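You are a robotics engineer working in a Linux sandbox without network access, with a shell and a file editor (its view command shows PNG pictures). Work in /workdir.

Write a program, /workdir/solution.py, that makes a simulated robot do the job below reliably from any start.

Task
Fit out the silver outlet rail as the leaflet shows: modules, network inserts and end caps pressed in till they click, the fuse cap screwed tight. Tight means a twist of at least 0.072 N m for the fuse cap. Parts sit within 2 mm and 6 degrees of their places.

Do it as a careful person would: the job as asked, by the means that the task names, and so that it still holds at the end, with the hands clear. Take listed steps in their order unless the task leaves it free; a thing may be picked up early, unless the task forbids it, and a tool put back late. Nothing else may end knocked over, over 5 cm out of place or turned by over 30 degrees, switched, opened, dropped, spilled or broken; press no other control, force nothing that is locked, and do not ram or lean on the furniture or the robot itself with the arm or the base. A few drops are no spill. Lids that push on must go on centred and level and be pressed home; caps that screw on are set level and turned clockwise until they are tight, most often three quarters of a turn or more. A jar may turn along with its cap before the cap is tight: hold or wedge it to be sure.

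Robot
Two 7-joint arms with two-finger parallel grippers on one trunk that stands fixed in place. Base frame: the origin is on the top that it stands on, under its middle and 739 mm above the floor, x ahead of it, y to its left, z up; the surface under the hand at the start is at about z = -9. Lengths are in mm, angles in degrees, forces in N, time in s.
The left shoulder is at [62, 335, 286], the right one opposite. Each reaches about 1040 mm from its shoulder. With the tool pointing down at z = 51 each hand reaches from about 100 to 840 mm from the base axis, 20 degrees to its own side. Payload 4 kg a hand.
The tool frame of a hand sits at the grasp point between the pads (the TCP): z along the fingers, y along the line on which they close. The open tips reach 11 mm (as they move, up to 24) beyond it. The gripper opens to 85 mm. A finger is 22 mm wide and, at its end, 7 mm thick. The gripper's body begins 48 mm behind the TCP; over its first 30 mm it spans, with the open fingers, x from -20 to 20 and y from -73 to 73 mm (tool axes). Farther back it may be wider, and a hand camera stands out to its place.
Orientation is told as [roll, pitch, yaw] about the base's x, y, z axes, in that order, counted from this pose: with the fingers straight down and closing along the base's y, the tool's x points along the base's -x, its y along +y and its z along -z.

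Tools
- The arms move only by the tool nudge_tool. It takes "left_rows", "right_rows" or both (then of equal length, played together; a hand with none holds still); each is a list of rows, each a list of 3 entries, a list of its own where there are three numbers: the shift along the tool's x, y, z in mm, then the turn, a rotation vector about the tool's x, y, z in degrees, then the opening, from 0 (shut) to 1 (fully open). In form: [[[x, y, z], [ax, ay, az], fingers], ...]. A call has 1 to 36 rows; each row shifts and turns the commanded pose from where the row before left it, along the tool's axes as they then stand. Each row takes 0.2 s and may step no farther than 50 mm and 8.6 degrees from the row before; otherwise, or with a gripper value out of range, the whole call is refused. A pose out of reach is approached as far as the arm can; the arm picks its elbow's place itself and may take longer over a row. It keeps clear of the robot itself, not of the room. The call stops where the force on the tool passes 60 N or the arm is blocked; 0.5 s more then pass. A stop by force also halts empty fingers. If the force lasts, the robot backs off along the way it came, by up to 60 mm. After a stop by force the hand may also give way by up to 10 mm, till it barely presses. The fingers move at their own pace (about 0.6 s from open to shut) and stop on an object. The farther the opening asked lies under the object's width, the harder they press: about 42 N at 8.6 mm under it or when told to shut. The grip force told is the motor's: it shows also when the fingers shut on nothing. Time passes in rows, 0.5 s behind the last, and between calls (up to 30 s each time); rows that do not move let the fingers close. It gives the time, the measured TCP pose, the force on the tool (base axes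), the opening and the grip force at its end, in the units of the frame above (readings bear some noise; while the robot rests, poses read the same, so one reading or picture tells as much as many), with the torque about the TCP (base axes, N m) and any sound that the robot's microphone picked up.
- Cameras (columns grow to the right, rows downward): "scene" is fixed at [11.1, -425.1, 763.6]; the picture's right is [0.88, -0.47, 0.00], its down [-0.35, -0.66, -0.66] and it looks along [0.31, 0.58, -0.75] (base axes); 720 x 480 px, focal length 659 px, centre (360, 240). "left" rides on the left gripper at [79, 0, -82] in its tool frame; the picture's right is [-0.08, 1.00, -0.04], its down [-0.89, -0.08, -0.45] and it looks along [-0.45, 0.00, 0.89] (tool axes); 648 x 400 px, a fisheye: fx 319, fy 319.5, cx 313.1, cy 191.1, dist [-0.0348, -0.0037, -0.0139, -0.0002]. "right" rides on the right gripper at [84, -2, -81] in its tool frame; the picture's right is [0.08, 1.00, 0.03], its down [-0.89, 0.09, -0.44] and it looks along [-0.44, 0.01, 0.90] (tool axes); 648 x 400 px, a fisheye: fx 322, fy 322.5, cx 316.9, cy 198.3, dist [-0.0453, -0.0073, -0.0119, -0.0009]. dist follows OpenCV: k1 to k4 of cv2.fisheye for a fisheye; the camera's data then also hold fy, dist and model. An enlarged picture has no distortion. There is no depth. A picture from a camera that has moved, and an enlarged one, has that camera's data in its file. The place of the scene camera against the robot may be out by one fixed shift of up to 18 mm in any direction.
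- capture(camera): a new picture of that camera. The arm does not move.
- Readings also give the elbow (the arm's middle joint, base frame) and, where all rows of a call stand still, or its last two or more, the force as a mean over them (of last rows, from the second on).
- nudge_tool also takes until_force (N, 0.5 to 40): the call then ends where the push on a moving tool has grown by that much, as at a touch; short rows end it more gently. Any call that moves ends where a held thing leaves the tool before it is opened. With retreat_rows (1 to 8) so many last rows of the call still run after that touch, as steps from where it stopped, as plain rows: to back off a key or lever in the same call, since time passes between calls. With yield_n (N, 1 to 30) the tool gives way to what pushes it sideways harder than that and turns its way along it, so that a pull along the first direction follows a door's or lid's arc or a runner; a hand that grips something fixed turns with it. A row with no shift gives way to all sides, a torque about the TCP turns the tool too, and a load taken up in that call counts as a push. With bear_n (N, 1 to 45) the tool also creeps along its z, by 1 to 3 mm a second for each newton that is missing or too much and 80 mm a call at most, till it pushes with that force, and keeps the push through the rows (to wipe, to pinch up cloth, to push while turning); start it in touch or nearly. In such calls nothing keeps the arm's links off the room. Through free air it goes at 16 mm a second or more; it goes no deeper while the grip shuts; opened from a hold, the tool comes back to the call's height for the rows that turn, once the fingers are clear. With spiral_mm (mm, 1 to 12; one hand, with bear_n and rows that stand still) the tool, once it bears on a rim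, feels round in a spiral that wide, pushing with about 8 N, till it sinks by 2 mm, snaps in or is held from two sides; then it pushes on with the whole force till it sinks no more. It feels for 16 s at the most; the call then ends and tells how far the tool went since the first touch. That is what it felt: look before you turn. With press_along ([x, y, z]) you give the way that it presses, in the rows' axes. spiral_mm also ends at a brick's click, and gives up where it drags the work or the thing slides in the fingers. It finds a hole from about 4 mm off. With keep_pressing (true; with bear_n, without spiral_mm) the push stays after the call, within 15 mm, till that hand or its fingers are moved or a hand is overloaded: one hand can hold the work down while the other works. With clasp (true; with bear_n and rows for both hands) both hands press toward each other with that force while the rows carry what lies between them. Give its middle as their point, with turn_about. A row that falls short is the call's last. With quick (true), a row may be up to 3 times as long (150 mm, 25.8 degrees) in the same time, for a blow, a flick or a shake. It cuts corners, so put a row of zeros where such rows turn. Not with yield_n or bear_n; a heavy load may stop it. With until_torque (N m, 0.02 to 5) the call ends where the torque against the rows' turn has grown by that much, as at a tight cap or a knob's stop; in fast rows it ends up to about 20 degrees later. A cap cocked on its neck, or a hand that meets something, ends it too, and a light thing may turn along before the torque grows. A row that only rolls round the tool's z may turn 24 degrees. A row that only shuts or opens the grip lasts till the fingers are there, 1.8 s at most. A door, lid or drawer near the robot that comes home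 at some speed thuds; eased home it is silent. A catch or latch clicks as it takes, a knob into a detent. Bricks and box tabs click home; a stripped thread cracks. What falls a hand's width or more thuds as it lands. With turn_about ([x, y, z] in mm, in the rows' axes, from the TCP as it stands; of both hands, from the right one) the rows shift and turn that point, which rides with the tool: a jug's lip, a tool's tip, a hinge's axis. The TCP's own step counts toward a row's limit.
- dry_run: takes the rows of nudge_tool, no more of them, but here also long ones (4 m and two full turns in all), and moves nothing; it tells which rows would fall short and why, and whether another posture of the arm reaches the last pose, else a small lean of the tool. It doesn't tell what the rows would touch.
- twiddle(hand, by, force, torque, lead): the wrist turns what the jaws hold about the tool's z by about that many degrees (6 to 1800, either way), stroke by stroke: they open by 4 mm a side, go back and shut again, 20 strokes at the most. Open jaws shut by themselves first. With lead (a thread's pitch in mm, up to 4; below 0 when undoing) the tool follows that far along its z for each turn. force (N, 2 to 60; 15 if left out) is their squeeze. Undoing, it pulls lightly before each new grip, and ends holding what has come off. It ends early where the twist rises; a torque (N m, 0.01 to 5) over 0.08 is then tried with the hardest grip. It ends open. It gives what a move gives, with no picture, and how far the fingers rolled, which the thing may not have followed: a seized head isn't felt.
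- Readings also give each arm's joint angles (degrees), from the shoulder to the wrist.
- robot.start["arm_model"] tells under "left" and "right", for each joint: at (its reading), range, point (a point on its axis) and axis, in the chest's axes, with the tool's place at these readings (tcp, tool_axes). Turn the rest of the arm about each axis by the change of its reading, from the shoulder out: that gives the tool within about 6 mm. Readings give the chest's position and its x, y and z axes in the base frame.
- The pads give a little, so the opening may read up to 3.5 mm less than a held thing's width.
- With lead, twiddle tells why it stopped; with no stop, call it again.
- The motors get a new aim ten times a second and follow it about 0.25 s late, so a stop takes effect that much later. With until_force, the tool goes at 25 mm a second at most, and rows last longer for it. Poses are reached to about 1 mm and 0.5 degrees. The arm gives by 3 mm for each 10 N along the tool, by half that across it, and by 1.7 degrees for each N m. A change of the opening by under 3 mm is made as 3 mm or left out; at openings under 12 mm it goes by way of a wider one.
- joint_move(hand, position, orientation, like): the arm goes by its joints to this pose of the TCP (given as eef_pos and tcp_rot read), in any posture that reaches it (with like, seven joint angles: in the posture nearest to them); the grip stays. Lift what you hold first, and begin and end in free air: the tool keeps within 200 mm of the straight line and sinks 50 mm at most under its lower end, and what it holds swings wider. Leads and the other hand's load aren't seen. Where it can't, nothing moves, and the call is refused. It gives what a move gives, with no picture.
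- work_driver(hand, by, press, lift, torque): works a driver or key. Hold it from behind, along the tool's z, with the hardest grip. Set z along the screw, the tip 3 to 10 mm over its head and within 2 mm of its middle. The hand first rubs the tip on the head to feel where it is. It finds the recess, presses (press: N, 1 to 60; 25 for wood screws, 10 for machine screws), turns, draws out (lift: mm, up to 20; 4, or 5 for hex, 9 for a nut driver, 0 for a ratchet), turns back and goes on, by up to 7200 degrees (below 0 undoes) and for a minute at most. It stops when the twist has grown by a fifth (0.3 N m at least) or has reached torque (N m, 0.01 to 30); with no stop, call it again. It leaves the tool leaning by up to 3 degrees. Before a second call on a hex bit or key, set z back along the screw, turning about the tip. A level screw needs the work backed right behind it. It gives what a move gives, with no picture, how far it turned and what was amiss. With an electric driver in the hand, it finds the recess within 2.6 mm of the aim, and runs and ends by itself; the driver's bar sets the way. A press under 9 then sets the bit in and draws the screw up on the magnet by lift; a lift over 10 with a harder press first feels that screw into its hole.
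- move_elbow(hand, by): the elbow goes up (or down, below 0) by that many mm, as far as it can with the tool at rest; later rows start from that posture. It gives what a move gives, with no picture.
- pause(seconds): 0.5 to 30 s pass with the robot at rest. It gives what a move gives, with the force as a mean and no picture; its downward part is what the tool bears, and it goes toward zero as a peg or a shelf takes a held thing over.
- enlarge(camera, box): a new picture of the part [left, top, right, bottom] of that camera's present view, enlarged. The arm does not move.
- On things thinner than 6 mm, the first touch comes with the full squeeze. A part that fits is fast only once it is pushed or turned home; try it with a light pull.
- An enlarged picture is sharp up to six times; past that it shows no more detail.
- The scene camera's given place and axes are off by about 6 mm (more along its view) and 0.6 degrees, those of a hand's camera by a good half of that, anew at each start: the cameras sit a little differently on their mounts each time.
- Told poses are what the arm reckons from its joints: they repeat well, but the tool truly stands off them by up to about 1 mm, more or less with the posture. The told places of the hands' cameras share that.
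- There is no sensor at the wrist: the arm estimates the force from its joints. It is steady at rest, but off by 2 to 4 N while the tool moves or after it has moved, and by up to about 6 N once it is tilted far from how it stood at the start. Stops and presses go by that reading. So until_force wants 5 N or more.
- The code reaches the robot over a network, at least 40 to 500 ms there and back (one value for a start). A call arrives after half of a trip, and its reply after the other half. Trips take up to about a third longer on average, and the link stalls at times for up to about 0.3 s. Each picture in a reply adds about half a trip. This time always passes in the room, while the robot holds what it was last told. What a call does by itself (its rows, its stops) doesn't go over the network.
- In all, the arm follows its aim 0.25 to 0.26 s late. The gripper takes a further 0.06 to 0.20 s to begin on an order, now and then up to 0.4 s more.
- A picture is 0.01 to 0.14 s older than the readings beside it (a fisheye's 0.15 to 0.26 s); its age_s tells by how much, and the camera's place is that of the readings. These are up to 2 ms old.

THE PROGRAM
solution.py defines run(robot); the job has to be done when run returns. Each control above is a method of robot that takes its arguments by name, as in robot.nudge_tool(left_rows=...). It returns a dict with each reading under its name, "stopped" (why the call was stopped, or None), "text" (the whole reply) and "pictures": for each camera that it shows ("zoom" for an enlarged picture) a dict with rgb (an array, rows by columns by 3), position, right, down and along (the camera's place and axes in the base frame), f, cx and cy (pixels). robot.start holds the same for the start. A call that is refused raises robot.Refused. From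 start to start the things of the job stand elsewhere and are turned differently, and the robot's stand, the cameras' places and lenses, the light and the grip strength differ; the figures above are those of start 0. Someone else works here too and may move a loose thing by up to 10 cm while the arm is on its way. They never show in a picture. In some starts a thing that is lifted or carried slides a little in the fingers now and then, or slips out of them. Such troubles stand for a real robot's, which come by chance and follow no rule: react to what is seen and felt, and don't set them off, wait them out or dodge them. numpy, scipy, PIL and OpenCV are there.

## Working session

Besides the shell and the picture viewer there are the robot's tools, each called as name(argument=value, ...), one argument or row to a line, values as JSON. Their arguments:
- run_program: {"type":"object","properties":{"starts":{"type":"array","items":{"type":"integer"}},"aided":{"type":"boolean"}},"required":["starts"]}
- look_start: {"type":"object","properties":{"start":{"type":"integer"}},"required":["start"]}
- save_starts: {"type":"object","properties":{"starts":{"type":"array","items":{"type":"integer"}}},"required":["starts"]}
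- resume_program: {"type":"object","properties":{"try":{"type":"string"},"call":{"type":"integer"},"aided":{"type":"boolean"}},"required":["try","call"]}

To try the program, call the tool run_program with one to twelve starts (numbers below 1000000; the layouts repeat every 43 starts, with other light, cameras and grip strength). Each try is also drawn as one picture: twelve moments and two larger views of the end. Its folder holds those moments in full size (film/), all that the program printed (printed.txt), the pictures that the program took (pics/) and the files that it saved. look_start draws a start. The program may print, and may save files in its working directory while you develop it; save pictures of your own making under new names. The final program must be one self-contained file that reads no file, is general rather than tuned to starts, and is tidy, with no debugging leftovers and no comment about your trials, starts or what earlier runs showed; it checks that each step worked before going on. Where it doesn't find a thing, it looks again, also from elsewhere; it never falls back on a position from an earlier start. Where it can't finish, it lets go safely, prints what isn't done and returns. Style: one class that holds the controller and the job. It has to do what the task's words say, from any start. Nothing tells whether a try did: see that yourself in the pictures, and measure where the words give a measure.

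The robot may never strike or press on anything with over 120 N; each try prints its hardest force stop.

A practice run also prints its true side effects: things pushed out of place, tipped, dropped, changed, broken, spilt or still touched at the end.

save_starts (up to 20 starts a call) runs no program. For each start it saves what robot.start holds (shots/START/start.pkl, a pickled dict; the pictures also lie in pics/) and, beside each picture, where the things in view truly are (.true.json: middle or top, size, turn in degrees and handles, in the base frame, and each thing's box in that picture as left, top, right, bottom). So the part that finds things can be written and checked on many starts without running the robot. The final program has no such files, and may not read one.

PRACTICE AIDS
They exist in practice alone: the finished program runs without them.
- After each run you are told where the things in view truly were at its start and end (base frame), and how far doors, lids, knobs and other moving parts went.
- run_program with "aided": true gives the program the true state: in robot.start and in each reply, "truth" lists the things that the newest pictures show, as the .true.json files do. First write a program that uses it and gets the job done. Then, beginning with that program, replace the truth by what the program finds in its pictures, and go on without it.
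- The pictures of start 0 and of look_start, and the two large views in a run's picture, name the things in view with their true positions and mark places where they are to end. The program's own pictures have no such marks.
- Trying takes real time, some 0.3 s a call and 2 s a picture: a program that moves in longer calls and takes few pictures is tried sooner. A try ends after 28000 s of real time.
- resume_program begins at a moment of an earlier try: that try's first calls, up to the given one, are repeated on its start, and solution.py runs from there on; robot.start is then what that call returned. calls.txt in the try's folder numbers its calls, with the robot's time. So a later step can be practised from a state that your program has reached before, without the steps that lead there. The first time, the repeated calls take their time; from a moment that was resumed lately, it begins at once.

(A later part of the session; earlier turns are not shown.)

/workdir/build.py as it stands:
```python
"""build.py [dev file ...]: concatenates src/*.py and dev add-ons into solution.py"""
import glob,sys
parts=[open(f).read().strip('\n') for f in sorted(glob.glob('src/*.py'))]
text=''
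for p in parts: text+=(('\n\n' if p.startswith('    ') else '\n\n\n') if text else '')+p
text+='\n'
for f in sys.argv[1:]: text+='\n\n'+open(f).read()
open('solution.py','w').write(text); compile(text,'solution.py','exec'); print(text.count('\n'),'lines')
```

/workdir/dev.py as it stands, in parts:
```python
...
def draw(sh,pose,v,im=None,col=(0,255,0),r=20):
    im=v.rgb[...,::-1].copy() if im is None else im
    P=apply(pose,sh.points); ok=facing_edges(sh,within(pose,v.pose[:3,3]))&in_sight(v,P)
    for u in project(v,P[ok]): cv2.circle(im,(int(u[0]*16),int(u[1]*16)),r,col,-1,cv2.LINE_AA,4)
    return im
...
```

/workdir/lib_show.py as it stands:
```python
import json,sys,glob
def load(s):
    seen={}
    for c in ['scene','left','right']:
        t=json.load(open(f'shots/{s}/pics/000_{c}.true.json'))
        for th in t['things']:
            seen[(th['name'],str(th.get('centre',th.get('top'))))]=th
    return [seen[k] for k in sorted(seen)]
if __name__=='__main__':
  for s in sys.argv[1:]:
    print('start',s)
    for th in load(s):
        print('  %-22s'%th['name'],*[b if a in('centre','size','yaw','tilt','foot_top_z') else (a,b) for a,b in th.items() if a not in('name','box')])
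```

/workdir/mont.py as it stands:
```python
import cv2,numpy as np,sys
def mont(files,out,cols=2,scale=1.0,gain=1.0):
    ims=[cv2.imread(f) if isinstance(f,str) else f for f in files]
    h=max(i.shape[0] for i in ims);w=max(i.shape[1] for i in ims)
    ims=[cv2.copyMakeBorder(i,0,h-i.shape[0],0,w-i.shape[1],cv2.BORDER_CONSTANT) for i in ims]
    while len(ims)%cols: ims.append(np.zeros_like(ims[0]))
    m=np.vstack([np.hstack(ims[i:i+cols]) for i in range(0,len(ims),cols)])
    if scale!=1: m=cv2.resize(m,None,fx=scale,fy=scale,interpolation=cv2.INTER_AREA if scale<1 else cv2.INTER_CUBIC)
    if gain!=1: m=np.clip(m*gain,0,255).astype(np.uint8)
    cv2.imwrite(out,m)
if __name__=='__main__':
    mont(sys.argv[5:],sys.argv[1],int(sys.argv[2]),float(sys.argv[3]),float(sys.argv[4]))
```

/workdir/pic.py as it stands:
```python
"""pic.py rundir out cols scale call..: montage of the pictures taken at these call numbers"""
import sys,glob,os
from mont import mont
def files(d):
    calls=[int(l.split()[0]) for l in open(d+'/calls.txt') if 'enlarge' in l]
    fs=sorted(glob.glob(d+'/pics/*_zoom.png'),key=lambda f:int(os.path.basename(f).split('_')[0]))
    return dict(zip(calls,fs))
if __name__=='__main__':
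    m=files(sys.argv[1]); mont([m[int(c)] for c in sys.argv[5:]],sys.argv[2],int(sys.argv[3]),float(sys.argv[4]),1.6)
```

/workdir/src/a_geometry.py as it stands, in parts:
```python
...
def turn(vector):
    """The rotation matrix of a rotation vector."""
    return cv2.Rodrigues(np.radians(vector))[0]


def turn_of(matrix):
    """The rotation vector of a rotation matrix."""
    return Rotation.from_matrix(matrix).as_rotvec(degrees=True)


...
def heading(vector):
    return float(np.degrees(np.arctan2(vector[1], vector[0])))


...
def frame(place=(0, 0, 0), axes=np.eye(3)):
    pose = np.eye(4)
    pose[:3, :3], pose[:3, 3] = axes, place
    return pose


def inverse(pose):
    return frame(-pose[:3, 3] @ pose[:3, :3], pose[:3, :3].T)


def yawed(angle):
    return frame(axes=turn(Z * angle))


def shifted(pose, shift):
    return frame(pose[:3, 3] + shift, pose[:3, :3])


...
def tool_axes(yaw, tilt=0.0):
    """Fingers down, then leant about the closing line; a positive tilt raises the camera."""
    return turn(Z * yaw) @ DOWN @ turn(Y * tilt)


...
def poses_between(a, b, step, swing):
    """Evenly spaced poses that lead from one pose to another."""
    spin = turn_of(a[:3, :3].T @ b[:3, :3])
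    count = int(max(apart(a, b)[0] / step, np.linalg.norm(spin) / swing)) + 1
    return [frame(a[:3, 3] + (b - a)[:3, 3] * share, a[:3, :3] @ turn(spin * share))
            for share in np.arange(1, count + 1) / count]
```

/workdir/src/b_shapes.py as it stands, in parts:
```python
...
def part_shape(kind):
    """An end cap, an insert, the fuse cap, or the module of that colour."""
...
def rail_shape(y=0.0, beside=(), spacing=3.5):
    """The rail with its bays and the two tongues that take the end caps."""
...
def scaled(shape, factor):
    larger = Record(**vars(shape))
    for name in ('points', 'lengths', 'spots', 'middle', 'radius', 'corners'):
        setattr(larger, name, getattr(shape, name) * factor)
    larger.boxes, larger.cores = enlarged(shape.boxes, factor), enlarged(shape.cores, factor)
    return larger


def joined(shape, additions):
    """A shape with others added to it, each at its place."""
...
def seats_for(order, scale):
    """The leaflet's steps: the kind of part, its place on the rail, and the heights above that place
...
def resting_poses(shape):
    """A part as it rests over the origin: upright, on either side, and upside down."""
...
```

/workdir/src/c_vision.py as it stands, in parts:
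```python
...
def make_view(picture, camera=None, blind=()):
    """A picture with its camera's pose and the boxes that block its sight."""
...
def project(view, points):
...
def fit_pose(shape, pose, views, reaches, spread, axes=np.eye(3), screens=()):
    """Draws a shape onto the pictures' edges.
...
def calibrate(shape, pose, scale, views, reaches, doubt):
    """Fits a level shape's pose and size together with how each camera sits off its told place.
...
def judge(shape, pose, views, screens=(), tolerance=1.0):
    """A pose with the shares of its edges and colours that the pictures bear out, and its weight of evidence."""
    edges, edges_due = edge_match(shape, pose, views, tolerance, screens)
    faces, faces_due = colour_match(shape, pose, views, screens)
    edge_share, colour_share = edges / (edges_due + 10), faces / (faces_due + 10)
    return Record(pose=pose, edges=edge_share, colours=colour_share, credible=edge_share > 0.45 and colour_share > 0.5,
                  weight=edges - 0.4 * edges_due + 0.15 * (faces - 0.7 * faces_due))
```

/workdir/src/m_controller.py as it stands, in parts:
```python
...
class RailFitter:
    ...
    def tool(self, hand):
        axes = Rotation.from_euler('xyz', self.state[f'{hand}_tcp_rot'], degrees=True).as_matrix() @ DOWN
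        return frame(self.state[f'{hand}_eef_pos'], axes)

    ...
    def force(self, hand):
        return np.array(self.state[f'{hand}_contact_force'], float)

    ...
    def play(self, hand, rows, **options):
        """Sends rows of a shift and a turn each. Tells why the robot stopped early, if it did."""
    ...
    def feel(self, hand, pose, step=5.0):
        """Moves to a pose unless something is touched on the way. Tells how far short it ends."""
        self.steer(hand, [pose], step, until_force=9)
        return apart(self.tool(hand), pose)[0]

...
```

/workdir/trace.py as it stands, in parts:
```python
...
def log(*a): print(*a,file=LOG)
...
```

View /workdir/v/a.png

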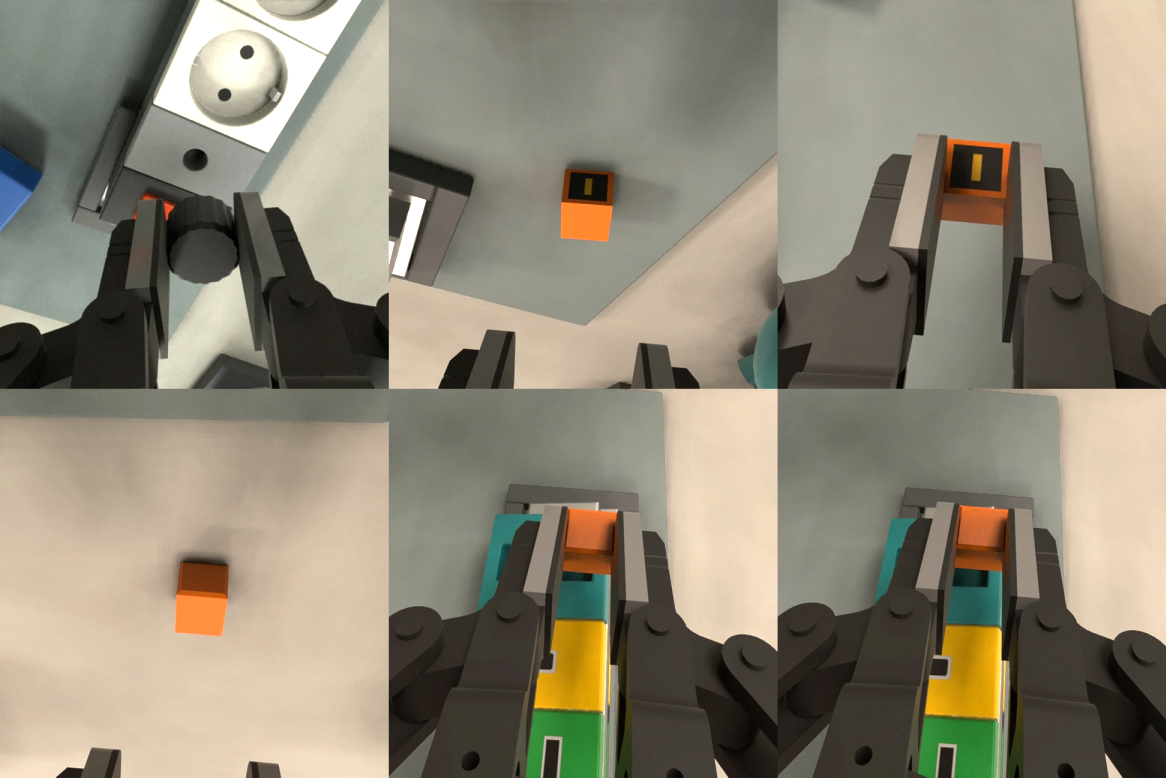

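```bash
cd /workdir && sed -n 421,931p runs/024_start0/log.txt | grep  "feel<set_in\|bear\|set_fingers<pick\|REFUSED\|feel<set_down\|feel<press" | sed 's/until_force=9//; s/nudge//; s/stopped in //' | cut -c1-170; python - <<'E'
import pic
print(' '.join('%d:%.0f'%(int(l.split()[0]),float(l.split()[1])) for l in open('runs/024_start0/calls.txt') if 'enlarge' in l and float(l.split()[1])>1100))
E
```

```text
#423 1127s set_fingers<pick  l rows=1 [110.3, -166.0, 26.4] [-0.4, -0.8, 89.4] F [-1.7, -0.4, -1.3] op 14.4 
#427 1136s feel<set_in  l rows=5  [224.8, -79.5, 78.5] [-0.3, -1.4, -175.5] F [-1.0, 1.1, 1.8] op 14.4 
#431 1141s feel<set_in  l rows=7  [224.6, -80.3, 76.6] [-0.7, -1.4, -175.3] F [-1.3, 0.7, 0.6] op 14.0 ['row 3 (left hand): touch']
#435 1148s feel<set_in  l rows=5  [220.5, -80.0, 79.3] [-0.6, -1.9, -175.3] F [-2.8, 0.9, 3.7] op 14.0 
#440 1155s feel<set_in  l rows=5  [221.5, -80.3, 80.0] [-0.6, -2.1, -175.2] F [-3.4, -0.7, 4.4] op 14.0 
#445 1164s feel<set_down  l rows=9  [111.8, -165.9, 26.1] [-0.2, -0.8, 180.0] F [-0.9, 0.2, 5.2] op 14.0 
#452 1180s set_fingers<pick  l rows=1 [111.2, -165.2, 26.0] [-0.1, -0.5, -0.5] F [0.4, 0.3, 0.0] op 14.0 
#456 1188s feel<set_in  l rows=5  [220.7, -81.5, 79.7] [-0.2, -0.8, 5.1] F [-3.4, 0.8, 6.9] op 14.0 
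#461 1195s feel<set_in  l rows=5  [221.4, -81.5, 80.3] [0.2, -1.2, 5.1] F [-2.9, -0.5, 6.2] op 14.0 
#466 1203s feel<set_in  l rows=5  [222.4, -81.0, 80.9] [0.2, -1.1, 5.0] F [-1.7, -1.2, 1.9] op 14.0 ['row 5 (left hand): touch']
#470 1210s feel<set_down  l rows=9  [113.6, -169.5, 26.2] [0.6, -0.8, 0.1] F [-0.7, -0.2, 2.6] op 14.0 
#476 1223s set_fingers<pick  l rows=1 [115.0, -169.6, 25.7] [-0.2, 0.1, 90.2] F [-0.4, 0.3, 0.8] op 16.0 
#480 1231s feel<set_in  l rows=5  [222.2, -80.1, 79.7] [0.3, -1.9, 93.1] F [-2.2, 0.4, 5.5] op 16.0 
#489 1253s feel<set_down  l rows=9  [112.5, -174.4, 26.0] [0.4, -0.2, 180.0] F [-0.5, 1.0, 5.1] op 16.0 
#498 1277s set_fingers<pick  l rows=1 [112.0, -173.7, 25.3] [0.1, 0.0, -0.5] F [0.6, 0.9, 0.6] op 16.0 
#502 1286s feel<set_in  l rows=5  [221.9, -80.4, 78.7] [0.3, -1.9, 90.7] F [-1.8, 1.3, 5.3] op 16.0 
#507 1295s feel<set_in  l rows=6  [222.8, -81.0, 80.2] [0.4, -5.4, 90.8] F [0.0, -0.8, 2.3] op 16.0 ['row 6 (left hand): touch']
#511 1302s feel<set_in  l rows=5  [223.5, -80.7, 79.0] [0.2, -5.6, 91.7] F [0.8, -1.3, 0.8] op 16.0 ['row 5 (left hand): touch']
#516 1312s feel<set_down  l rows=9  [122.9, -172.1, 25.2] [0.1, 0.3, 120.0] F [-0.3, 1.0, 6.1] op 16.0 
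#526 1335s set_fingers<pick  l rows=1 [362.0, 65.5, 32.0] [-0.4, 0.0, -0.4] F [0.2, 0.2, 1.1] op 0.0 
#535 1356s set_fingers<pick  l rows=1 [138.5, -161.4, 24.8] [-0.5, 44.5, 29.5] F [0.3, -1.0, -0.1] op 14.4 
#544 1374s feel<set_down  l rows=9  [99.2, -173.7, 18.9] [0.6, -45.4, -0.3] F [-1.5, 2.6, 7.0] op 14.4 
#551 1389s set_fingers<pick  l rows=1 [147.8, -174.3, 14.3] [0.1, 60.0, -0.2] F [1.2, 0.0, -0.5] op 14.0 
#557 1408s feel<set_in  l rows=6  [257.4, -76.9, 78.3] [-0.4, -30.0, -175.5] F [0.5, -0.4, 1.9] op 14.0 
#561 1413s feel<set_in  l rows=7  [258.3, -76.6, 78.0] [-0.3, -29.6, -176.0] F [0.8, -0.5, 0.0] op 14.0 ['row 4 (left hand): touch']
#565 1420s feel<set_in  l rows=5  [256.1, -76.2, 78.6] [-0.1, -28.7, -175.4] F [0.3, 1.8, 4.0] op 14.0 
#570 1427s feel<set_in  l rows=5  [256.5, -77.1, 78.6] [-0.1, -28.5, -175.3] F [0.6, -1.1, 2.7] op 14.0 
#574 1435s feel<set_down  l rows=9  [375.3, 65.9, 33.0] [-0.2, -28.0, -180.0] F [0.6, -0.8, 0.6] op 14.0 ['row 9 (left hand): touch']
#584 1458s set_fingers<pick  r rows=1 [361.6, 64.6, 31.8] [0.1, 0.4, -179.9] F [-2.6, -2.0, 1.5] op 14.0 
#588 1466s feel<set_in  r rows=5  [244.6, -78.6, 77.6] [0.4, 0.1, -175.4] F [-2.3, -1.7, 0.6] op 14.0 
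#592 1471s feel<set_in  r rows=7  [244.4, -79.0, 76.4] [0.2, 0.0, -175.5] F [-2.0, -1.6, 1.1] op 14.0 ['row 4 (right hand): touch']
#596 1478s feel<set_in  r rows=5  [244.7, -78.9, 77.0] [0.5, -1.2, -175.7] F [-1.7, -1.0, 1.6] op 14.0 
#600 1483s feel<set_in  r rows=7  [243.6, -79.2, 76.0] [0.4, -1.5, -175.5] F [-1.2, -0.8, 1.8] op 14.0 ['row 4 (right hand): touch']
#601 1486s bear<set_in  r rows=7 bear_n=8 spiral_mm=3 [244.4, -79.1, 70.1] [0.5, -1.8, -175.7] F [-1.4, -1.1, 0.9] op 14.0 ['the right tool went since the first touch: [0
#605 1493s feel<set_in  r rows=5  [242.8, -79.3, 77.0] [0.1, 0.3, -175.8] F [-1.2, -1.1, 0.8] op 14.0 
#609 1498s feel<set_in  r rows=7  [243.7, -78.9, 76.5] [0.4, 0.0, -175.8] F [-1.3, -2.7, 0.7] op 14.0 ['row 4 (right hand): touch']
#610 1510s bear<set_in  r rows=7 bear_n=8 spiral_mm=3 [242.1, -80.4, 67.2] [-0.3, -1.2, -175.4] F [-2.1, -1.4, 1.6] op 14.0 ['the right tool went since the first touch: [
#615 1516s feel<press_home  r rows=3  [242.7, -78.2, 85.8] [-0.1, -0.2, -175.5] F [-3.3, -0.7, 0.8] op 0.0 
#616 1518s feel<press_home  r rows=7  [242.3, -78.7, 76.3] [0.2, 0.2, -175.4] F [-3.0, -1.5, 3.6] op 0.0 ['row 6 (right hand): touch']
#617 1521s bear<click  r rows=7 bear_n=18 [242.4, -78.4, 75.2] [0.1, 0.0, -175.5] F [-6.3, -2.9, 17.5] op 0.0 ['heard: snap']
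#623 1532s set_fingers<pick  r rows=1 [303.2, 217.3, 23.9] [0.2, -39.0, 167.7] F [-1.3, 1.3, -0.5] op 48.9 
#627 REFUSED joint_move right it slipped out of the fingers [  55.   47.  -19.   86.   48.   62. -104.] [ 48.  46. -23.  75.  20.  64. -69.]
#634 1555s set_fingers<pick  r rows=1 [401.0, -148.9, 33.8] [0.2, -0.1, -88.8] F [-1.4, -1.9, -0.1] op 49.1 
#641 1573s feel<set_in  r rows=8  [215.3, 199.2, 63.3] [0.2, -0.2, 91.8] F [-2.0, -1.6, 4.4] op 49.1 
#645 1580s feel<set_in  r rows=8  [215.2, 199.2, 63.3] [0.4, 0.2, 90.8] F [-1.8, -1.6, 3.5] op 49.1 
#649 1587s feel<set_in  r rows=8  [215.1, 199.0, 63.2] [0.7, -0.4, 90.7] F [-2.0, 0.4, 4.0] op 49.1 
#655 1599s feel<set_down  r rows=8  [233.7, 350.5, 28.2] [0.2, 0.5, -29.3] F [-1.6, -1.0, 2.4] op 49.1 
#662 1620s set_fingers<pick  r rows=1 [222.0, 356.3, 27.4] [0.1, 0.7, 150.5] F [-1.9, -1.0, 1.4] op 49.1 
#670 1637s feel<set_in  r rows=8  [215.6, 199.9, 62.3] [0.3, 0.7, 90.2] F [-2.3, -0.9, 3.8] op 49.1 
#674 1644s feel<set_in  r rows=8  [214.5, 199.4, 62.5] [0.1, 0.7, 90.5] F [-1.4, 1.0, 3.9] op 49.1 
#679 1654s feel<set_in  r rows=8  [215.2, 199.9, 62.5] [0.1, 1.1, 90.4] F [-1.8, -0.6, 1.2] op 49.1 
#684 1663s feel<set_down  r rows=9  [225.0, 354.0, 27.5] [0.1, 1.0, 149.9] F [-1.4, -1.2, 2.3] op 49.1 
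#692 1686s set_fingers<pick  r rows=1 [227.1, 351.5, 29.4] [0.0, 9.5, -30.6] F [-2.6, -0.6, -0.3] op 48.9 
#696 1694s feel<set_in  r rows=8  [215.2, 198.7, 64.2] [0.0, 8.5, -90.1] F [-3.4, -1.7, 2.8] op 48.9 
#700 1702s feel<set_in  r rows=8  [214.7, 196.1, 64.4] [0.3, 8.7, -88.0] F [-1.7, -0.2, 2.5] op 48.9 
#704 1707s feel<set_in  r rows=14  [215.5, 196.6, 64.1] [0.0, 8.7, -87.7] F [-1.5, -0.2, 2.2] op 48.9 ['row 4 (right hand): touch']
#708 1714s feel<set_in  r rows=8  [211.9, 194.7, 74.6] [0.1, 8.6, -85.2] F [-0.9, -1.4, 2.2] op 48.9 ['row 8 (right hand): touch']
#712 1722s feel<set_down  r rows=9  [360.0, 126.3, 35.4] [0.4, 9.2, -90.1] F [-1.3, -0.3, 1.0] op 48.9 
#725 1755s set_fingers<pick  l rows=1 [359.7, 128.3, 37.1] [0.2, 9.9, -90.0] F [-0.8, 0.3, 0.9] op 48.9 
#729 1763s feel<set_in  l rows=8  [211.7, 198.7, 66.0] [0.0, 9.2, -85.2] F [0.4, -0.5, 4.8] op 48.9 
#733 1773s feel<set_down  l rows=9  [348.0, 256.1, 38.1] [0.2, 9.2, -89.8] F [-0.7, -0.3, 0.0] op 48.9 
#745 1817s set_fingers<pick  r rows=1 [349.5, 258.5, 35.0] [0.1, 9.5, 90.0] F [-2.0, -0.5, 1.6] op 48.9 
#754 1835s feel<set_in  r rows=8  [213.7, 202.4, 70.1] [0.4, 10.1, 93.1] F [-1.9, -1.6, 1.6] op 48.9 
#758 1840s feel<set_in  r rows=14  [214.4, 202.3, 69.9] [0.5, 10.1, 92.9] F [-2.0, -1.8, 0.9] op 48.9 ['row 5 (right hand): touch']
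#762 1848s feel<set_in  r rows=8  [214.2, 202.5, 70.3] [-0.1, 11.1, 92.8] F [-1.7, -1.3, 1.7] op 48.9 
#766 1853s feel<set_in  r rows=14  [212.5, 202.4, 70.0] [0.2, 10.9, 92.8] F [-2.9, -0.7, 0.9] op 48.9 ['row 4 (right hand): touch']
#770 1860s feel<set_in  r rows=8  [214.2, 202.7, 70.3] [0.0, 9.6, 91.8] F [-2.9, -1.6, 0.4] op 48.9 
#774 1866s feel<set_in  r rows=14  [215.3, 201.6, 70.2] [0.0, 9.3, 92.1] F [-3.3, -0.2, 0.8] op 48.9 ['row 5 (right hand): touch']
#780 1887s feel<set_down  r rows=9  [232.0, 347.1, 34.8] [0.0, 11.7, -29.9] F [-2.1, -0.6, 1.3] op 48.9 
#788 1910s set_fingers<pick  r rows=1 [218.3, 355.7, 30.0] [-0.1, -9.1, 150.0] F [-1.5, -1.4, 2.9] op 48.9 
#795 1923s feel<set_in  r rows=8  [215.3, 197.3, 65.3] [0.2, -10.0, 90.7] F [-2.1, -2.8, 7.2] op 48.9 
#800 1932s feel<set_in  r rows=8  [215.9, 197.4, 65.3] [0.1, -10.4, 89.7] F [-2.5, -1.1, 7.2] op 48.9 
#804 1939s feel<set_in  r rows=8  [216.0, 197.6, 65.3] [-0.1, -10.2, 89.3] F [-2.8, 0.6, 6.5] op 48.9 
#809 1948s feel<set_down  r rows=9  [233.0, 355.8, 30.3] [-0.1, -10.4, 89.7] F [-2.0, -1.9, 3.2] op 48.9 
#815 1959s set_fingers<pick  r rows=1 [232.7, 345.6, 27.8] [-0.4, -0.3, 90.2] F [-2.8, -1.5, 0.0] op 49.1 
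#819 1970s feel<set_in  r rows=8  [216.4, 200.5, 62.6] [-0.8, -0.5, -90.8] F [-2.5, -3.5, 5.2] op 49.1 
#823 1978s feel<set_in  r rows=8  [216.8, 201.1, 62.7] [-0.7, -0.4, -90.3] F [-2.0, -1.3, 3.7] op 49.1 
#827 1983s feel<set_in  r rows=14  [216.8, 200.6, 62.8] [-0.7, -0.7, -90.6] F [-3.3, -0.3, 2.0] op 49.1 ['row 4 (right hand): touch']
#831 1990s feel<set_in  r rows=8  [216.1, 201.2, 62.9] [-0.1, -0.5, -90.6] F [-1.8, -1.3, 3.4] op 49.1 
#836 2004s feel<set_down  r rows=9  [232.9, 341.9, 29.6] [-0.5, -2.8, 90.6] F [-2.0, -0.4, 1.3] op 49.1 
#842 2021s set_fingers<pick  r rows=1 [233.9, 344.1, 28.6] [-0.1, -0.5, -85.3] F [-2.5, -0.9, 1.1] op 48.9 
#844 REFUSED _tool right it slipped out of the fingers 0 [ 68.  62. -24.  45.  22.  77.  50.]
#853 2052s set_fingers<pick  r rows=1 [262.8, 262.9, 22.9] [-0.2, 1.6, 61.1] F [-1.7, -0.3, 0.5] op 38.4 
#857 2060s feel<set_down  r rows=9  [347.0, 250.6, 28.2] [0.5, 0.9, -0.3] F [-1.9, -0.5, 0.5] op 38.4 ['row 9 (right hand): touch']
#863 2072s feel<set_down  r rows=9  [325.7, 10.8, 28.6] [0.9, -0.9, -1.1] F [-2.4, -1.1, 2.3] op 38.4 ['row 9 (right hand): touch']
#879 2108s set_fingers<pick  l rows=1 [325.7, 23.7, 20.1] [-0.1, 59.9, 88.9] F [-0.5, -0.7, -1.5] op 49.1 
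#887 2127s feel<set_down  l rows=9  [306.7, -172.7, 30.0] [0.1, -42.1, 0.0] F [-1.1, 0.6, 1.8] op 48.9 ['row 9 (left hand): touch']
#895 2148s set_fingers<pick  l rows=1 [332.0, -173.2, 33.7] [-0.3, 1.3, -179.9] F [-0.4, 0.1, -1.0] op 48.9 
#899 2158s feel<set_in  l rows=8  [212.5, -118.4, 60.3] [-0.1, 0.1, 89.2] F [-0.5, -1.7, 0.8] op 48.9 
#903 2164s feel<set_in  l rows=13  [212.4, -117.9, 55.9] [-0.2, 0.4, 89.3] F [-0.4, -0.4, 1.9] op 48.9 ['row 6 (left hand): touch']
#908 2173s feel<set_in  l rows=8  [221.5, -119.7, 61.7] [-0.4, -1.2, 90.3] F [-0.6, -1.4, 1.0] op 48.9 
#912 2179s feel<set_in  l rows=14  [222.3, -121.1, 55.8] [-0.4, -0.8, 90.9] F [-0.4, -0.3, 0.0] op 48.9 ['row 8 (left hand): touch']
#913 2181s bear<click  l rows=7 bear_n=18 [221.8, -121.3, 55.6] [-0.6, -0.8, 90.9] F [-0.4, 1.9, 17.4] op 48.9 
#914 2184s bear<click  l rows=7 bear_n=32 [221.9, -123.1, 55.4] [-0.6, -0.9, 90.9] F [-1.2, 4.2, 32.5] op 48.9 
#915 2186s bear<click  l rows=7 bear_n=45 [222.0, -131.2, 35.8] [-1.0, 0.3, 90.3] F [0.5, -12.9, 27.3] op 48.9 
#923 2197s feel<press_home  l rows=1  [222.7, -113.4, 83.6] [-0.2, -0.1, 90.6] F [-0.3, -1.3, -0.4] op 31.2 
#924 2200s feel<press_home  l rows=10  [221.4, -113.1, 56.1] [0.1, -0.3, 90.2] F [-0.5, -1.1, 0.4] op 31.2 
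#925 2202s bear<click  l rows=7 bear_n=18 [217.9, -113.2, 50.1] [0.7, -0.6, 90.0] F [-5.4, 3.2, 17.0] op 32.8 
#926 2205s bear<click  l rows=7 bear_n=32 [223.5, -115.6, 35.8] [-0.6, 0.1, 90.4] F [-0.3, 1.6, 22.9] op 36.4 
#927 2207s bear<click  l rows=7 bear_n=45 [223.1, -115.7, 24.7] [-0.6, 0.0, 90.3] F [-3.6, 3.5, 16.3] op 54.7 ['row 7 (left hand): the held thing left the tool']
473:1122 479:1132 488:1144 494:1151 500:1160 507:1175 513:1184 519:1191 525:1199 530:1206 536:1218 542:1227 548:1234 552:1242 554:1248 563:1272 569:1283 575:1290 580:1297 586:1308 593:1322 597:1330 604:1341 606:1344 609:1351 620:1370 627:1384 635:1404 644:1416 650:1424 655:1431 665:1453 671:1462 680:1474 690:1489 708:1527 720:1550 729:1568 734:1576 739:1583 745:1595 753:1615 763:1633 768:1640 774:1649 780:1659 788:1680 794:1690 799:1697 808:1710 813:1718 826:1750 832:1759 837:1768 849:1812 859:1828 861:1831 870:1844 879:1856 890:1883 898:1904 907:1919 913:1927 918:1935 924:1944 930:1954 936:1966 941:1974 950:1986 956:1999 962:2014 970:2029 972:2032 974:2036 976:2040 978:2047 984:2056 991:2068 1007:2103 1013:2114 1018:2122 1026:2143 1032:2154 1041:2166 1043:2169
```

```bash
cd /workdir && python pic.py runs/024_start0 v/a.png 4 0.5 479 513 644 671 729 734 859 1032
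```

```text
(no output)
```

View /workdir/v/a.png

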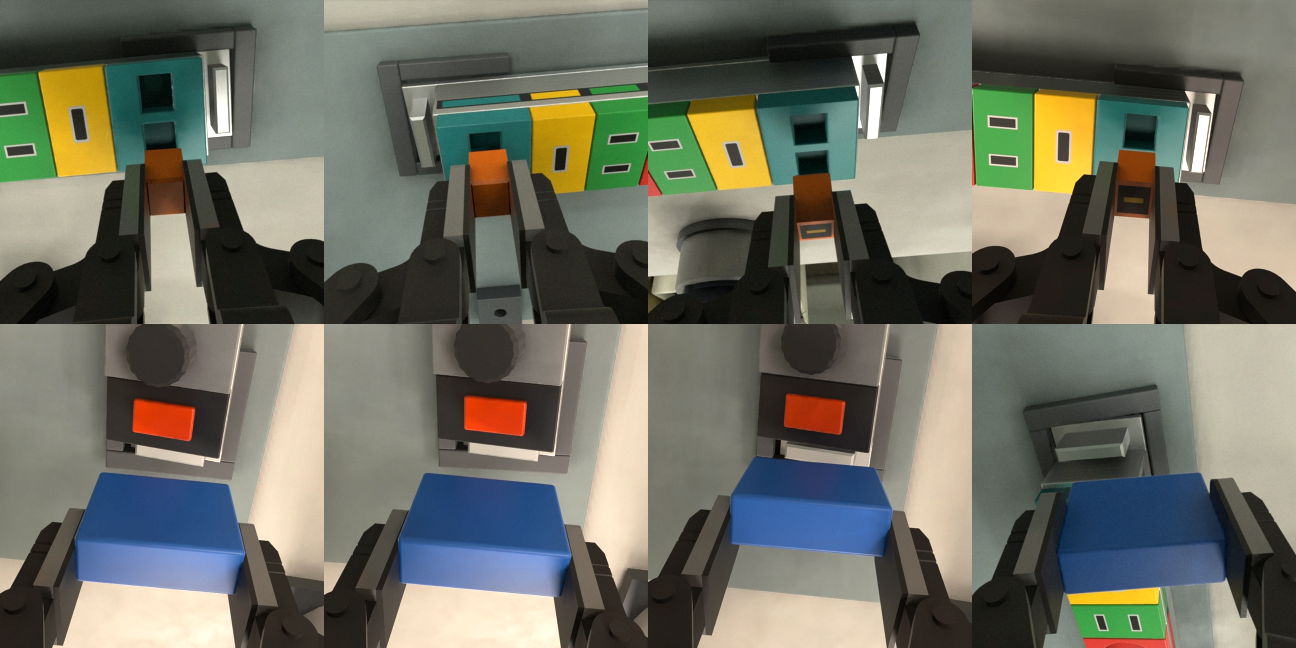

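```bash
cd /workdir && cat dev.py; cat runs/024_start0/pics/1036_zoom.json | tr -d ' \n'; echo; python -c "
import json;T=json.load(open([f for f in __import__('glob').glob('shots/0/pics/*true.json')][0]));print(type(T));print([t for t in (T if type(T)==list else T['things']) if 'rail' in t['name'] or 'insert' in t['name']][:4])"
```

```text
import os
os.environ['OMP_NUM_THREADS']=os.environ['OPENBLAS_NUM_THREADS']='1'
import glob,pickle,time,sys
_t='\n\n'.join(open(_f).read() for _f in sorted(glob.glob('/workdir/src/*.py'))); open('/workdir/v/all.py','w').write(_t); exec(compile(_t,'/workdir/v/all.py','exec')); cv2.setNumThreads(1)
from mont import mont
import lib_show
def start(n): return pickle.load(open(f'/workdir/shots/{n}/start.pkl','rb'))
def true_board(T):
    bd=[t for t in T if 'board' in t['name']][0]; s=bd['size'][0]/540
    return frame([*bd['centre'][:2],bd['foot_top_z'][0]+6*s],turn(Z*bd['yaw'])),s
np.set_printoptions(precision=2,suppress=True,linewidth=170)
def draw(sh,pose,v,im=None,col=(0,255,0),r=20):
    im=v.rgb[...,::-1].copy() if im is None else im
    P=apply(pose,sh.points); ok=facing_edges(sh,within(pose,v.pose[:3,3]))&in_sight(v,P)
    for u in project(v,P[ok]): cv2.circle(im,(int(u[0]*16),int(u[1]*16)),r,col,-1,cv2.LINE_AA,4)
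    return im
def ray_of(v,uv):
    from scipy.optimize import least_squares
    f=lambda a: v.pose[:3,:3]@np.r_[a,1]
    return unit(f(least_squares(lambda a:project(v,v.pose[:3,3]+100*f(a))-uv,[.01,.01]).x))
def hit(v,uv,B,axis,val):
    e=within(B,v.pose[:3,3]); d=ray_of(v,uv)@B[:3,:3]; return e+d*(val-e[axis])/d[axis]
{"position":[343.4,167.3,197.6],"right":[0.6993,0.7133,0.0472],"down":[0.6576,-0.6161,-0.4335],"along":[-0.2802,0.3342,-0.8999],"f":1289.2,"cx":318.9,"cy":514.2,"age_s":0.239}
<class 'dict'>
[{'name': 'network insert', 'centre': [349.0, -108.0, 3.0], 'size': [14.0, 16.0, 20.0], 'yaw': -55.0, 'tilt': 90, 'foot_top_z': [-4.0, 10.0], 'box': [474, 362, 493, 381]}, {'name': 'network insert', 'centre': [281.0, -166.0, 3.0], 'size': [14.0, 16.0, 20.0], 'yaw': -160.0, 'tilt': 90, 'foot_top_z': [-4.0, 10.0], 'box': [455, 418, 476, 442]}, {'name': 'outlet rail leaflet', 'centre': [570.0, 167.0, 123.0], 'size': [420.0, 193.0, 265.0], 'yaw': -83.0, 'tilt': 0, 'foot_top_z': [-9.0, 256.0], 'box': [378, 6, 635, 303]}, {'name': 'outlet rail', 'centre': [221.0, 41.0, 12.0], 'size': [322.0, 49.0, 32.0], 'yaw': -86.0, 'tilt': 0, 'foot_top_z': [-4.0, 28.0], 'box': [278, 242, 426, 427]}]
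```

```bash
cd /workdir && cat > t_e.py <<'E'
from dev import *
import json,pic
d='runs/024_start0'; F=pic.files(d)
def pv(c,cam):
    p=json.load(open(F[c][:-3]+'json')); p['rgb']=cv2.imread(F[c])[...,::-1].copy(); return make_view(p,cam)
cs=sorted(F)[:12]; views=[pv(c,'right' if i<6 else 'left') for i,c in enumerate(cs)]
rail=frame([221,41,-3.7],turn(Z*-86.4))
rail,s,m=calibrate(rail_shape(),rail,.943,views,[6,5,4,3,2,1.5,1,1,.7,.7],6); print(rail[:3,3],heading(rail[:3,0]),s)
ims=[]
for c,cam in ((729,'right'),(859,'right'),(1032,'left')):
    v=pv(c,cam); v.pose=v.told@m[cam]
    sh=joined(scaled(rail_shape(),s),[(scaled(part_shape(x.kind),s),x.place) for x in seats_for('black grey white white red green yellow teal'.split(),s)[:9]])
    im=np.clip(v.rgb[...,::-1]*1.5,0,255).astype(np.uint8)
    ims.append(draw(sh,rail,v,im)[:400,80:520])
mont(ims,'v/a.png',3,1)
E
python t_e.py
```

```text
[221.27  40.87  -3.68] -86.40156740624592 0.9417114794444713
```

View /workdir/v/a.png

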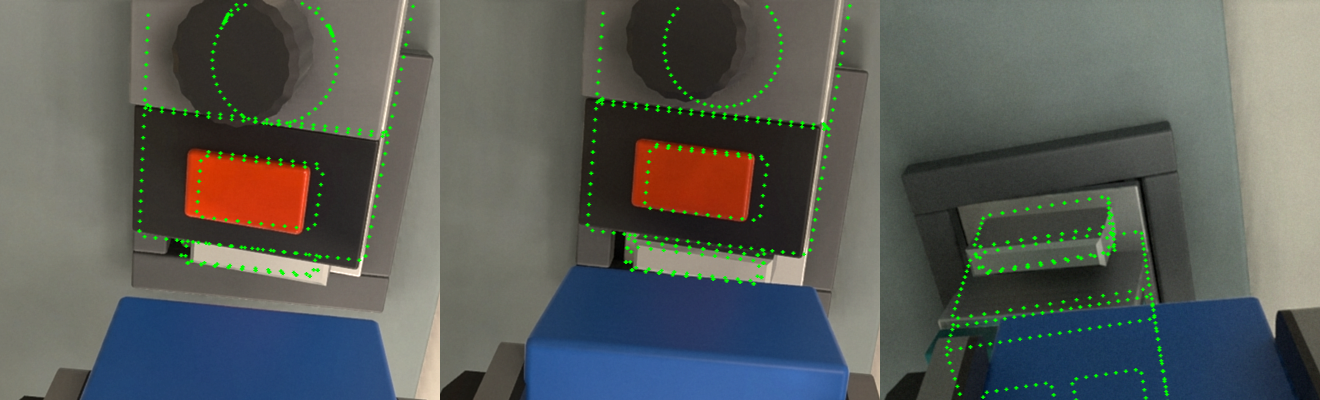

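```bash
cd /workdir && cat > t_pos.py <<'E'
def run(robot):
    f=RailFitter(robot); out=[]
    rng=np.random.default_rng(1)
    for hand,p in (('right',[230,-40,150]),):
        cmd=f.tool(hand).copy()
        def go(goal,step=35,tag='',**o):
            nonlocal cmd
            rows=[]
            for a in poses_between(cmd,goal,step,8):
                c=inverse(cmd)@a; cmd=a; rows.append((c[:3,3],turn_of(c[:3,:3])))
            s=f.play(hand,rows,**o)
            e=f.tool(hand); out.append((tag,(e-cmd)[:3,3],turn_of(e[:3,:3]@cmd[:3,:3].T),f.force(hand),s))
            if s: cmd=e.copy()
        for k in range(5):
            g=frame(np.array(p)+rng.uniform(-30,30,3),tool_axes(rng.uniform(-60,10),[0,0,0,30,58][k]))
            go(g,tag='far')
            go(shifted(cmd,-28*Z),5,'down28',until_force=9)
            go(cmd,tag='stay')
            go(shifted(cmd,.6*X),tag='x+.6'); go(shifted(cmd,-.6*Y),tag='y-.6'); go(shifted(cmd,-.6*X+.6*Y),tag='back')
            go(shifted(cmd,-4*Z),2,'down4',until_force=9)
            go(shifted(cmd,-4*Z),2,'down4',until_force=9)
    for o in out: log(*o)
E
python build.py trace.py t_pos.py
```

```text
1810 lines
```

run_program(
  starts=[0],
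  aided=true,
)

```text
start 0: the program ran to its end; ended at 54 s after 40 calls; force stops 0; side effects: none; picture: runs/025_start0/film.png
truly, at the start (base frame, mm): black switch module middle [307.0, 76.0, 13.0], turned -56.0 degrees; grey fuse module middle [411.0, 278.0, 10.0], turned -119.0 degrees; white mains module middle [357.0, 2.0, 12.0], turned -73.0 degrees; white mains module middle [422.0, 11.0, 11.0], turned 135.0 degrees; red backup module middle [349.0, 286.0, 12.0], turned -137.0 degrees; green charger module middle [297.0, -63.0, 12.0], turned -88.0 degrees; yellow video module middle [343.0, 174.0, 12.0], turned -54.0 degrees; teal data module middle [383.0, 102.0, 12.0], turned -171.0 degrees; fuse cap middle [441.0, -68.0, 3.0], turned 81.0 degrees; network insert middle [349.0, -108.0, 3.0], turned -55.0 degrees; blue end cap middle [291.0, 221.0, 5.0], turned -13.0 degrees; network insert middle [281.0, -166.0, 3.0], turned -160.0 degrees; blue end cap middle [401.0, -143.0, 16.0], turned 90.0 degrees; outlet rail leaflet middle [570.0, 167.0, 123.0], turned -83.0 degrees; outlet kit board middle [292.0, 45.0, -1.0], turned -86.0 degrees; outlet rail middle [221.0, 41.0, 12.0], turned -86.0 degrees
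truly, at the end (base frame, mm): black switch module middle [307.0, 76.0, 13.0], turned -56.0 degrees; grey fuse module middle [411.0, 278.0, 10.0], turned -119.0 degrees; white mains module middle [357.0, 2.0, 12.0], turned -73.0 degrees; white mains module middle [422.0, 11.0, 11.0], turned 135.0 degrees; red backup module middle [349.0, 286.0, 12.0], turned -137.0 degrees; green charger module middle [297.0, -63.0, 12.0], turned -88.0 degrees; yellow video module middle [343.0, 174.0, 12.0], turned -54.0 degrees; teal data module middle [383.0, 102.0, 12.0], turned -171.0 degrees; fuse cap middle [441.0, -68.0, 3.0], turned 81.0 degrees; network insert middle [349.0, -108.0, 3.0], turned -55.0 degrees; blue end cap middle [291.0, 221.0, 5.0], turned -13.0 degrees; network insert middle [281.0, -166.0, 3.0], turned -160.0 degrees; blue end cap middle [401.0, -143.0, 16.0], turned 90.0 degrees; outlet rail middle [221.0, 41.0, 12.0], turned -86.0 degrees; outlet kit board middle [292.0, 45.0, -1.0], turned -86.0 degrees; outlet rail leaflet middle [570.0, 167.0, 123.0], turned -83.0 degrees
```

```bash
cd /workdir && grep -v "^#" runs/025_start0/log.txt | cut -c1-110
```

```text
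far [ 48.09 -40.93  44.25] [ 0.1   0.01 -1.71] [ 0.3 -0.3 -1. ] None
down28 [ 50.79 -40.63  68.85] [ 0.53 -0.25 -1.8 ] [-0.7 -0.7 -0.3] None
stay [ 50.79 -40.63  68.85] [ 0.53 -0.25 -1.8 ] [-0.8 -0.6 -0.4] None
x+.6 [ 50.19 -40.73  68.85] [ 0.53 -0.25 -1.8 ] [-0.8 -0.8 -0.3] None
y-.6 [ 51.09 -40.33  69.25] [ 0.53 -0.25 -1.8 ] [-1.2 -0.9 -0.4] None
back [ 50.59 -40.73  69.05] [ 0.53 -0.25 -1.8 ] [-1.  -0.7 -0.3] None
down4 [ 50.69 -40.93  69.25] [ 0.53 -0.25 -1.8 ] [-0.2 -0.4  0.4] None
down4 [ 53.09 -40.53  70.05] [ 1.04 -0.4  -2.1 ] [-0.5  0.1  0.8] None
far [ 49.29 -41.3   68.94] [ 0.58 -0.02 -2.25] [ 0.1  0.3 -1.1] None
down28 [ 49.39 -41.3   68.84] [ 0.5   0.04 -2.04] [-0.5  0.8  0.5] None
stay [ 49.39 -41.3   69.14] [ 0.5   0.04 -2.04] [-0.4  0.7  0.4] None
x+.6 [ 48.79 -41.3   69.14] [ 0.5   0.04 -2.04] [-0.5  0.7  0.4] None
y-.6 [ 48.79 -40.7   69.14] [ 0.5   0.04 -2.04] [-0.4  0.7  0.4] None
back [ 49.39 -41.3   69.14] [ 0.5   0.04 -2.04] [-0.4  0.6  0.4] None
down4 [ 49.59 -41.3   68.74] [ 0.5   0.04 -2.04] [-0.2  0.8  1.6] None
down4 [ 49.49 -41.    68.74] [ 0.5   0.04 -2.04] [-0.6  0.7  1.4] None
far [ 48.92 -42.15  68.69] [ 0.76 -0.   -2.27] [-0.2 -0.8  0.3] None
down28 [ 48.42 -41.35  67.99] [ 0.58  0.08 -1.77] [-0.6 -1.4  1.4] None
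stay [ 48.62 -41.45  68.29] [ 0.67  0.04 -1.77] [-0.5 -1.5  1.3] None
x+.6 [ 48.02 -41.45  68.29] [ 0.67  0.04 -1.77] [-0.4 -1.4  1.2] None
y-.6 [ 49.12 -41.55  68.09] [ 0.67  0.04 -1.77] [-0.6 -1.3  0.6] None
back [ 48.62 -41.45  68.09] [ 0.67  0.04 -1.77] [-0.4 -1.7  0.7] None
down4 [ 49.02 -41.45  68.99] [ 0.67  0.04 -1.77] [-0.3 -1.4  0.7] None
down4 [ 48.92 -41.05  69.09] [ 0.67  0.04 -1.77] [-0.2 -1.1  0.6] None
far [ 50.62 -40.71  69.01] [ 0.3  -0.17 -2.04] [ 0.3  0.  -1.7] None
down28 [ 49.62 -40.61  69.21] [ 0.38 -0.21 -2.09] [ 0.5  1.2 -0.6] None
stay [ 49.82 -40.71  69.41] [ 0.33 -0.3  -2.09] [ 0.6  1.4 -0.5] None
x+.6 [ 50.32 -41.31  69.41] [ 0.33 -0.3  -2.09] [ 0.3  1.1 -1. ] None
y-.6 [ 50.22 -40.61  69.41] [ 0.33 -0.3  -2.09] [ 0.2  1.2 -1.1] None
back [ 49.92 -40.61  69.11] [ 0.33 -0.3  -2.09] [ 0.2  1.3 -0.9] None
down4 [ 50.32 -41.01  69.21] [ 0.33 -0.3  -2.09] [ 0.1  1.3 -0.1] None
down4 [ 50.62 -40.71  69.61] [ 0.33 -0.3  -2.09] [-0.2  1.6  0.2] None
far [ 49.36 -41.29  69.89] [ 0.49 -0.17 -2.23] [-0.4  3.1 -2.1] None
down28 [ 49.36 -40.79  67.89] [ 0.41 -0.1  -1.96] [-0.1  3.2 -0.1] None
stay [ 49.56 -40.79  68.09] [ 0.38 -0.21 -2.04] [-0.1  3.1 -0.2] None
x+.6 [ 48.96 -40.79  68.09] [ 0.45 -0.14 -2.04] [-0.1  3.3 -0.2] None
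y-.6 [ 48.96 -40.19  68.09] [ 0.45 -0.14 -2.04] [-0.1  3.2 -0.4] None
back [ 49.56 -40.79  68.09] [ 0.45 -0.14 -2.04] [ 0.   3.2 -0.3] None
down4 [ 49.66 -40.79  68.59] [ 0.45 -0.14 -2.04] [-0.5  3.1  0.1] None
down4 [ 49.46 -40.69  68.69] [ 0.41 -0.1  -1.96] [-1.   3.1  0.1] None
```

```bash
cd /workdir && cat > t_e.py <<'E'
from dev import *
import json,pic
d='runs/024_start0'; F=pic.files(d)
def pv(c,cam):
    p=json.load(open(F[c][:-3]+'json')); p['rgb']=cv2.imread(F[c])[...,::-1].copy(); return make_view(p,cam)
cs=sorted(F)[:12]; views=[pv(c,'right' if i<6 else 'left') for i,c in enumerate(cs)]
rail=frame([221,41,-3.7],turn(Z*-86.4))
rail,s,m=calibrate(rail_shape(),rail,.943,views,[6,5,4,3,2,1.5,1,1,.7,.7],6)
def V(c,cam):
    v=pv(c,cam); v.pose=v.told@m[cam]; return v
sh=scaled(part_shape('insert'),s)
vs=[V(392,'right'),V(396,'right'),V(405,'left')]
ims=[]
for rest in resting_poses(sh)[1:3]:
  for yaw in (-55,35,125,215):
    p=shifted(yawed(yaw)@rest,[349,-108,-3.7])
    p,_=fit_pose(sh,p,views+vs[:2],[5,4,3,2,1.5,1.2],[4,4,3,6,6,10])
    print(yaw,p[:3,2],*['%.2f %.2f %4.0f |'%(j.edges,j.colours,j.weight) for j in [judge(sh,p,w) for w in (views,vs[:1],vs[1:2],vs[2:])]])
for v in vs:
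    u=project(v,np.array([349,-108,3.])).astype(int); ims.append(cv2.getRectSubPix(v.rgb[...,::-1].copy(),(260,260),tuple(map(float,u))))
mont(ims,'v/a.png',3,1,1.5)
E
python t_e.py
```

```text
-55 [ 0.73 -0.69  0.04] 0.74 0.88  353 | 0.47 0.66   17 | 0.52 0.71   27 | 0.50 0.82   30 |
35 [0.7  0.72 0.03] 0.51 0.80  129 | 0.28 0.73  -11 | 0.46 0.61    8 | 0.35 0.78    3 |
125 [-0.72  0.69 -0.02] 0.70 0.88  316 | 0.57 0.89   47 | 0.51 0.86   34 | 0.53 0.90   36 |
215 [-0.81 -0.58 -0.08] 0.39 0.81   29 | 0.20 0.78  -24 | 0.36 0.64   -7 | 0.23 0.84  -14 |
-55 [0.69 0.73 0.03] 0.50 0.79  121 | 0.23 0.73  -19 | 0.44 0.61    5 | 0.33 0.78    0 |
35 [-0.73  0.69 -0.04] 0.58 0.88  206 | 0.61 0.86   55 | 0.52 0.82   36 | 0.41 0.87   16 |
125 [-0.83 -0.55 -0.05] 0.37 0.80    4 | 0.19 0.77  -26 | 0.35 0.64   -9 | 0.22 0.83  -16 |
215 [ 0.73 -0.68  0.05] 0.60 0.87  225 | 0.55 0.68   33 | 0.59 0.71   40 | 0.35 0.82    2 |
```

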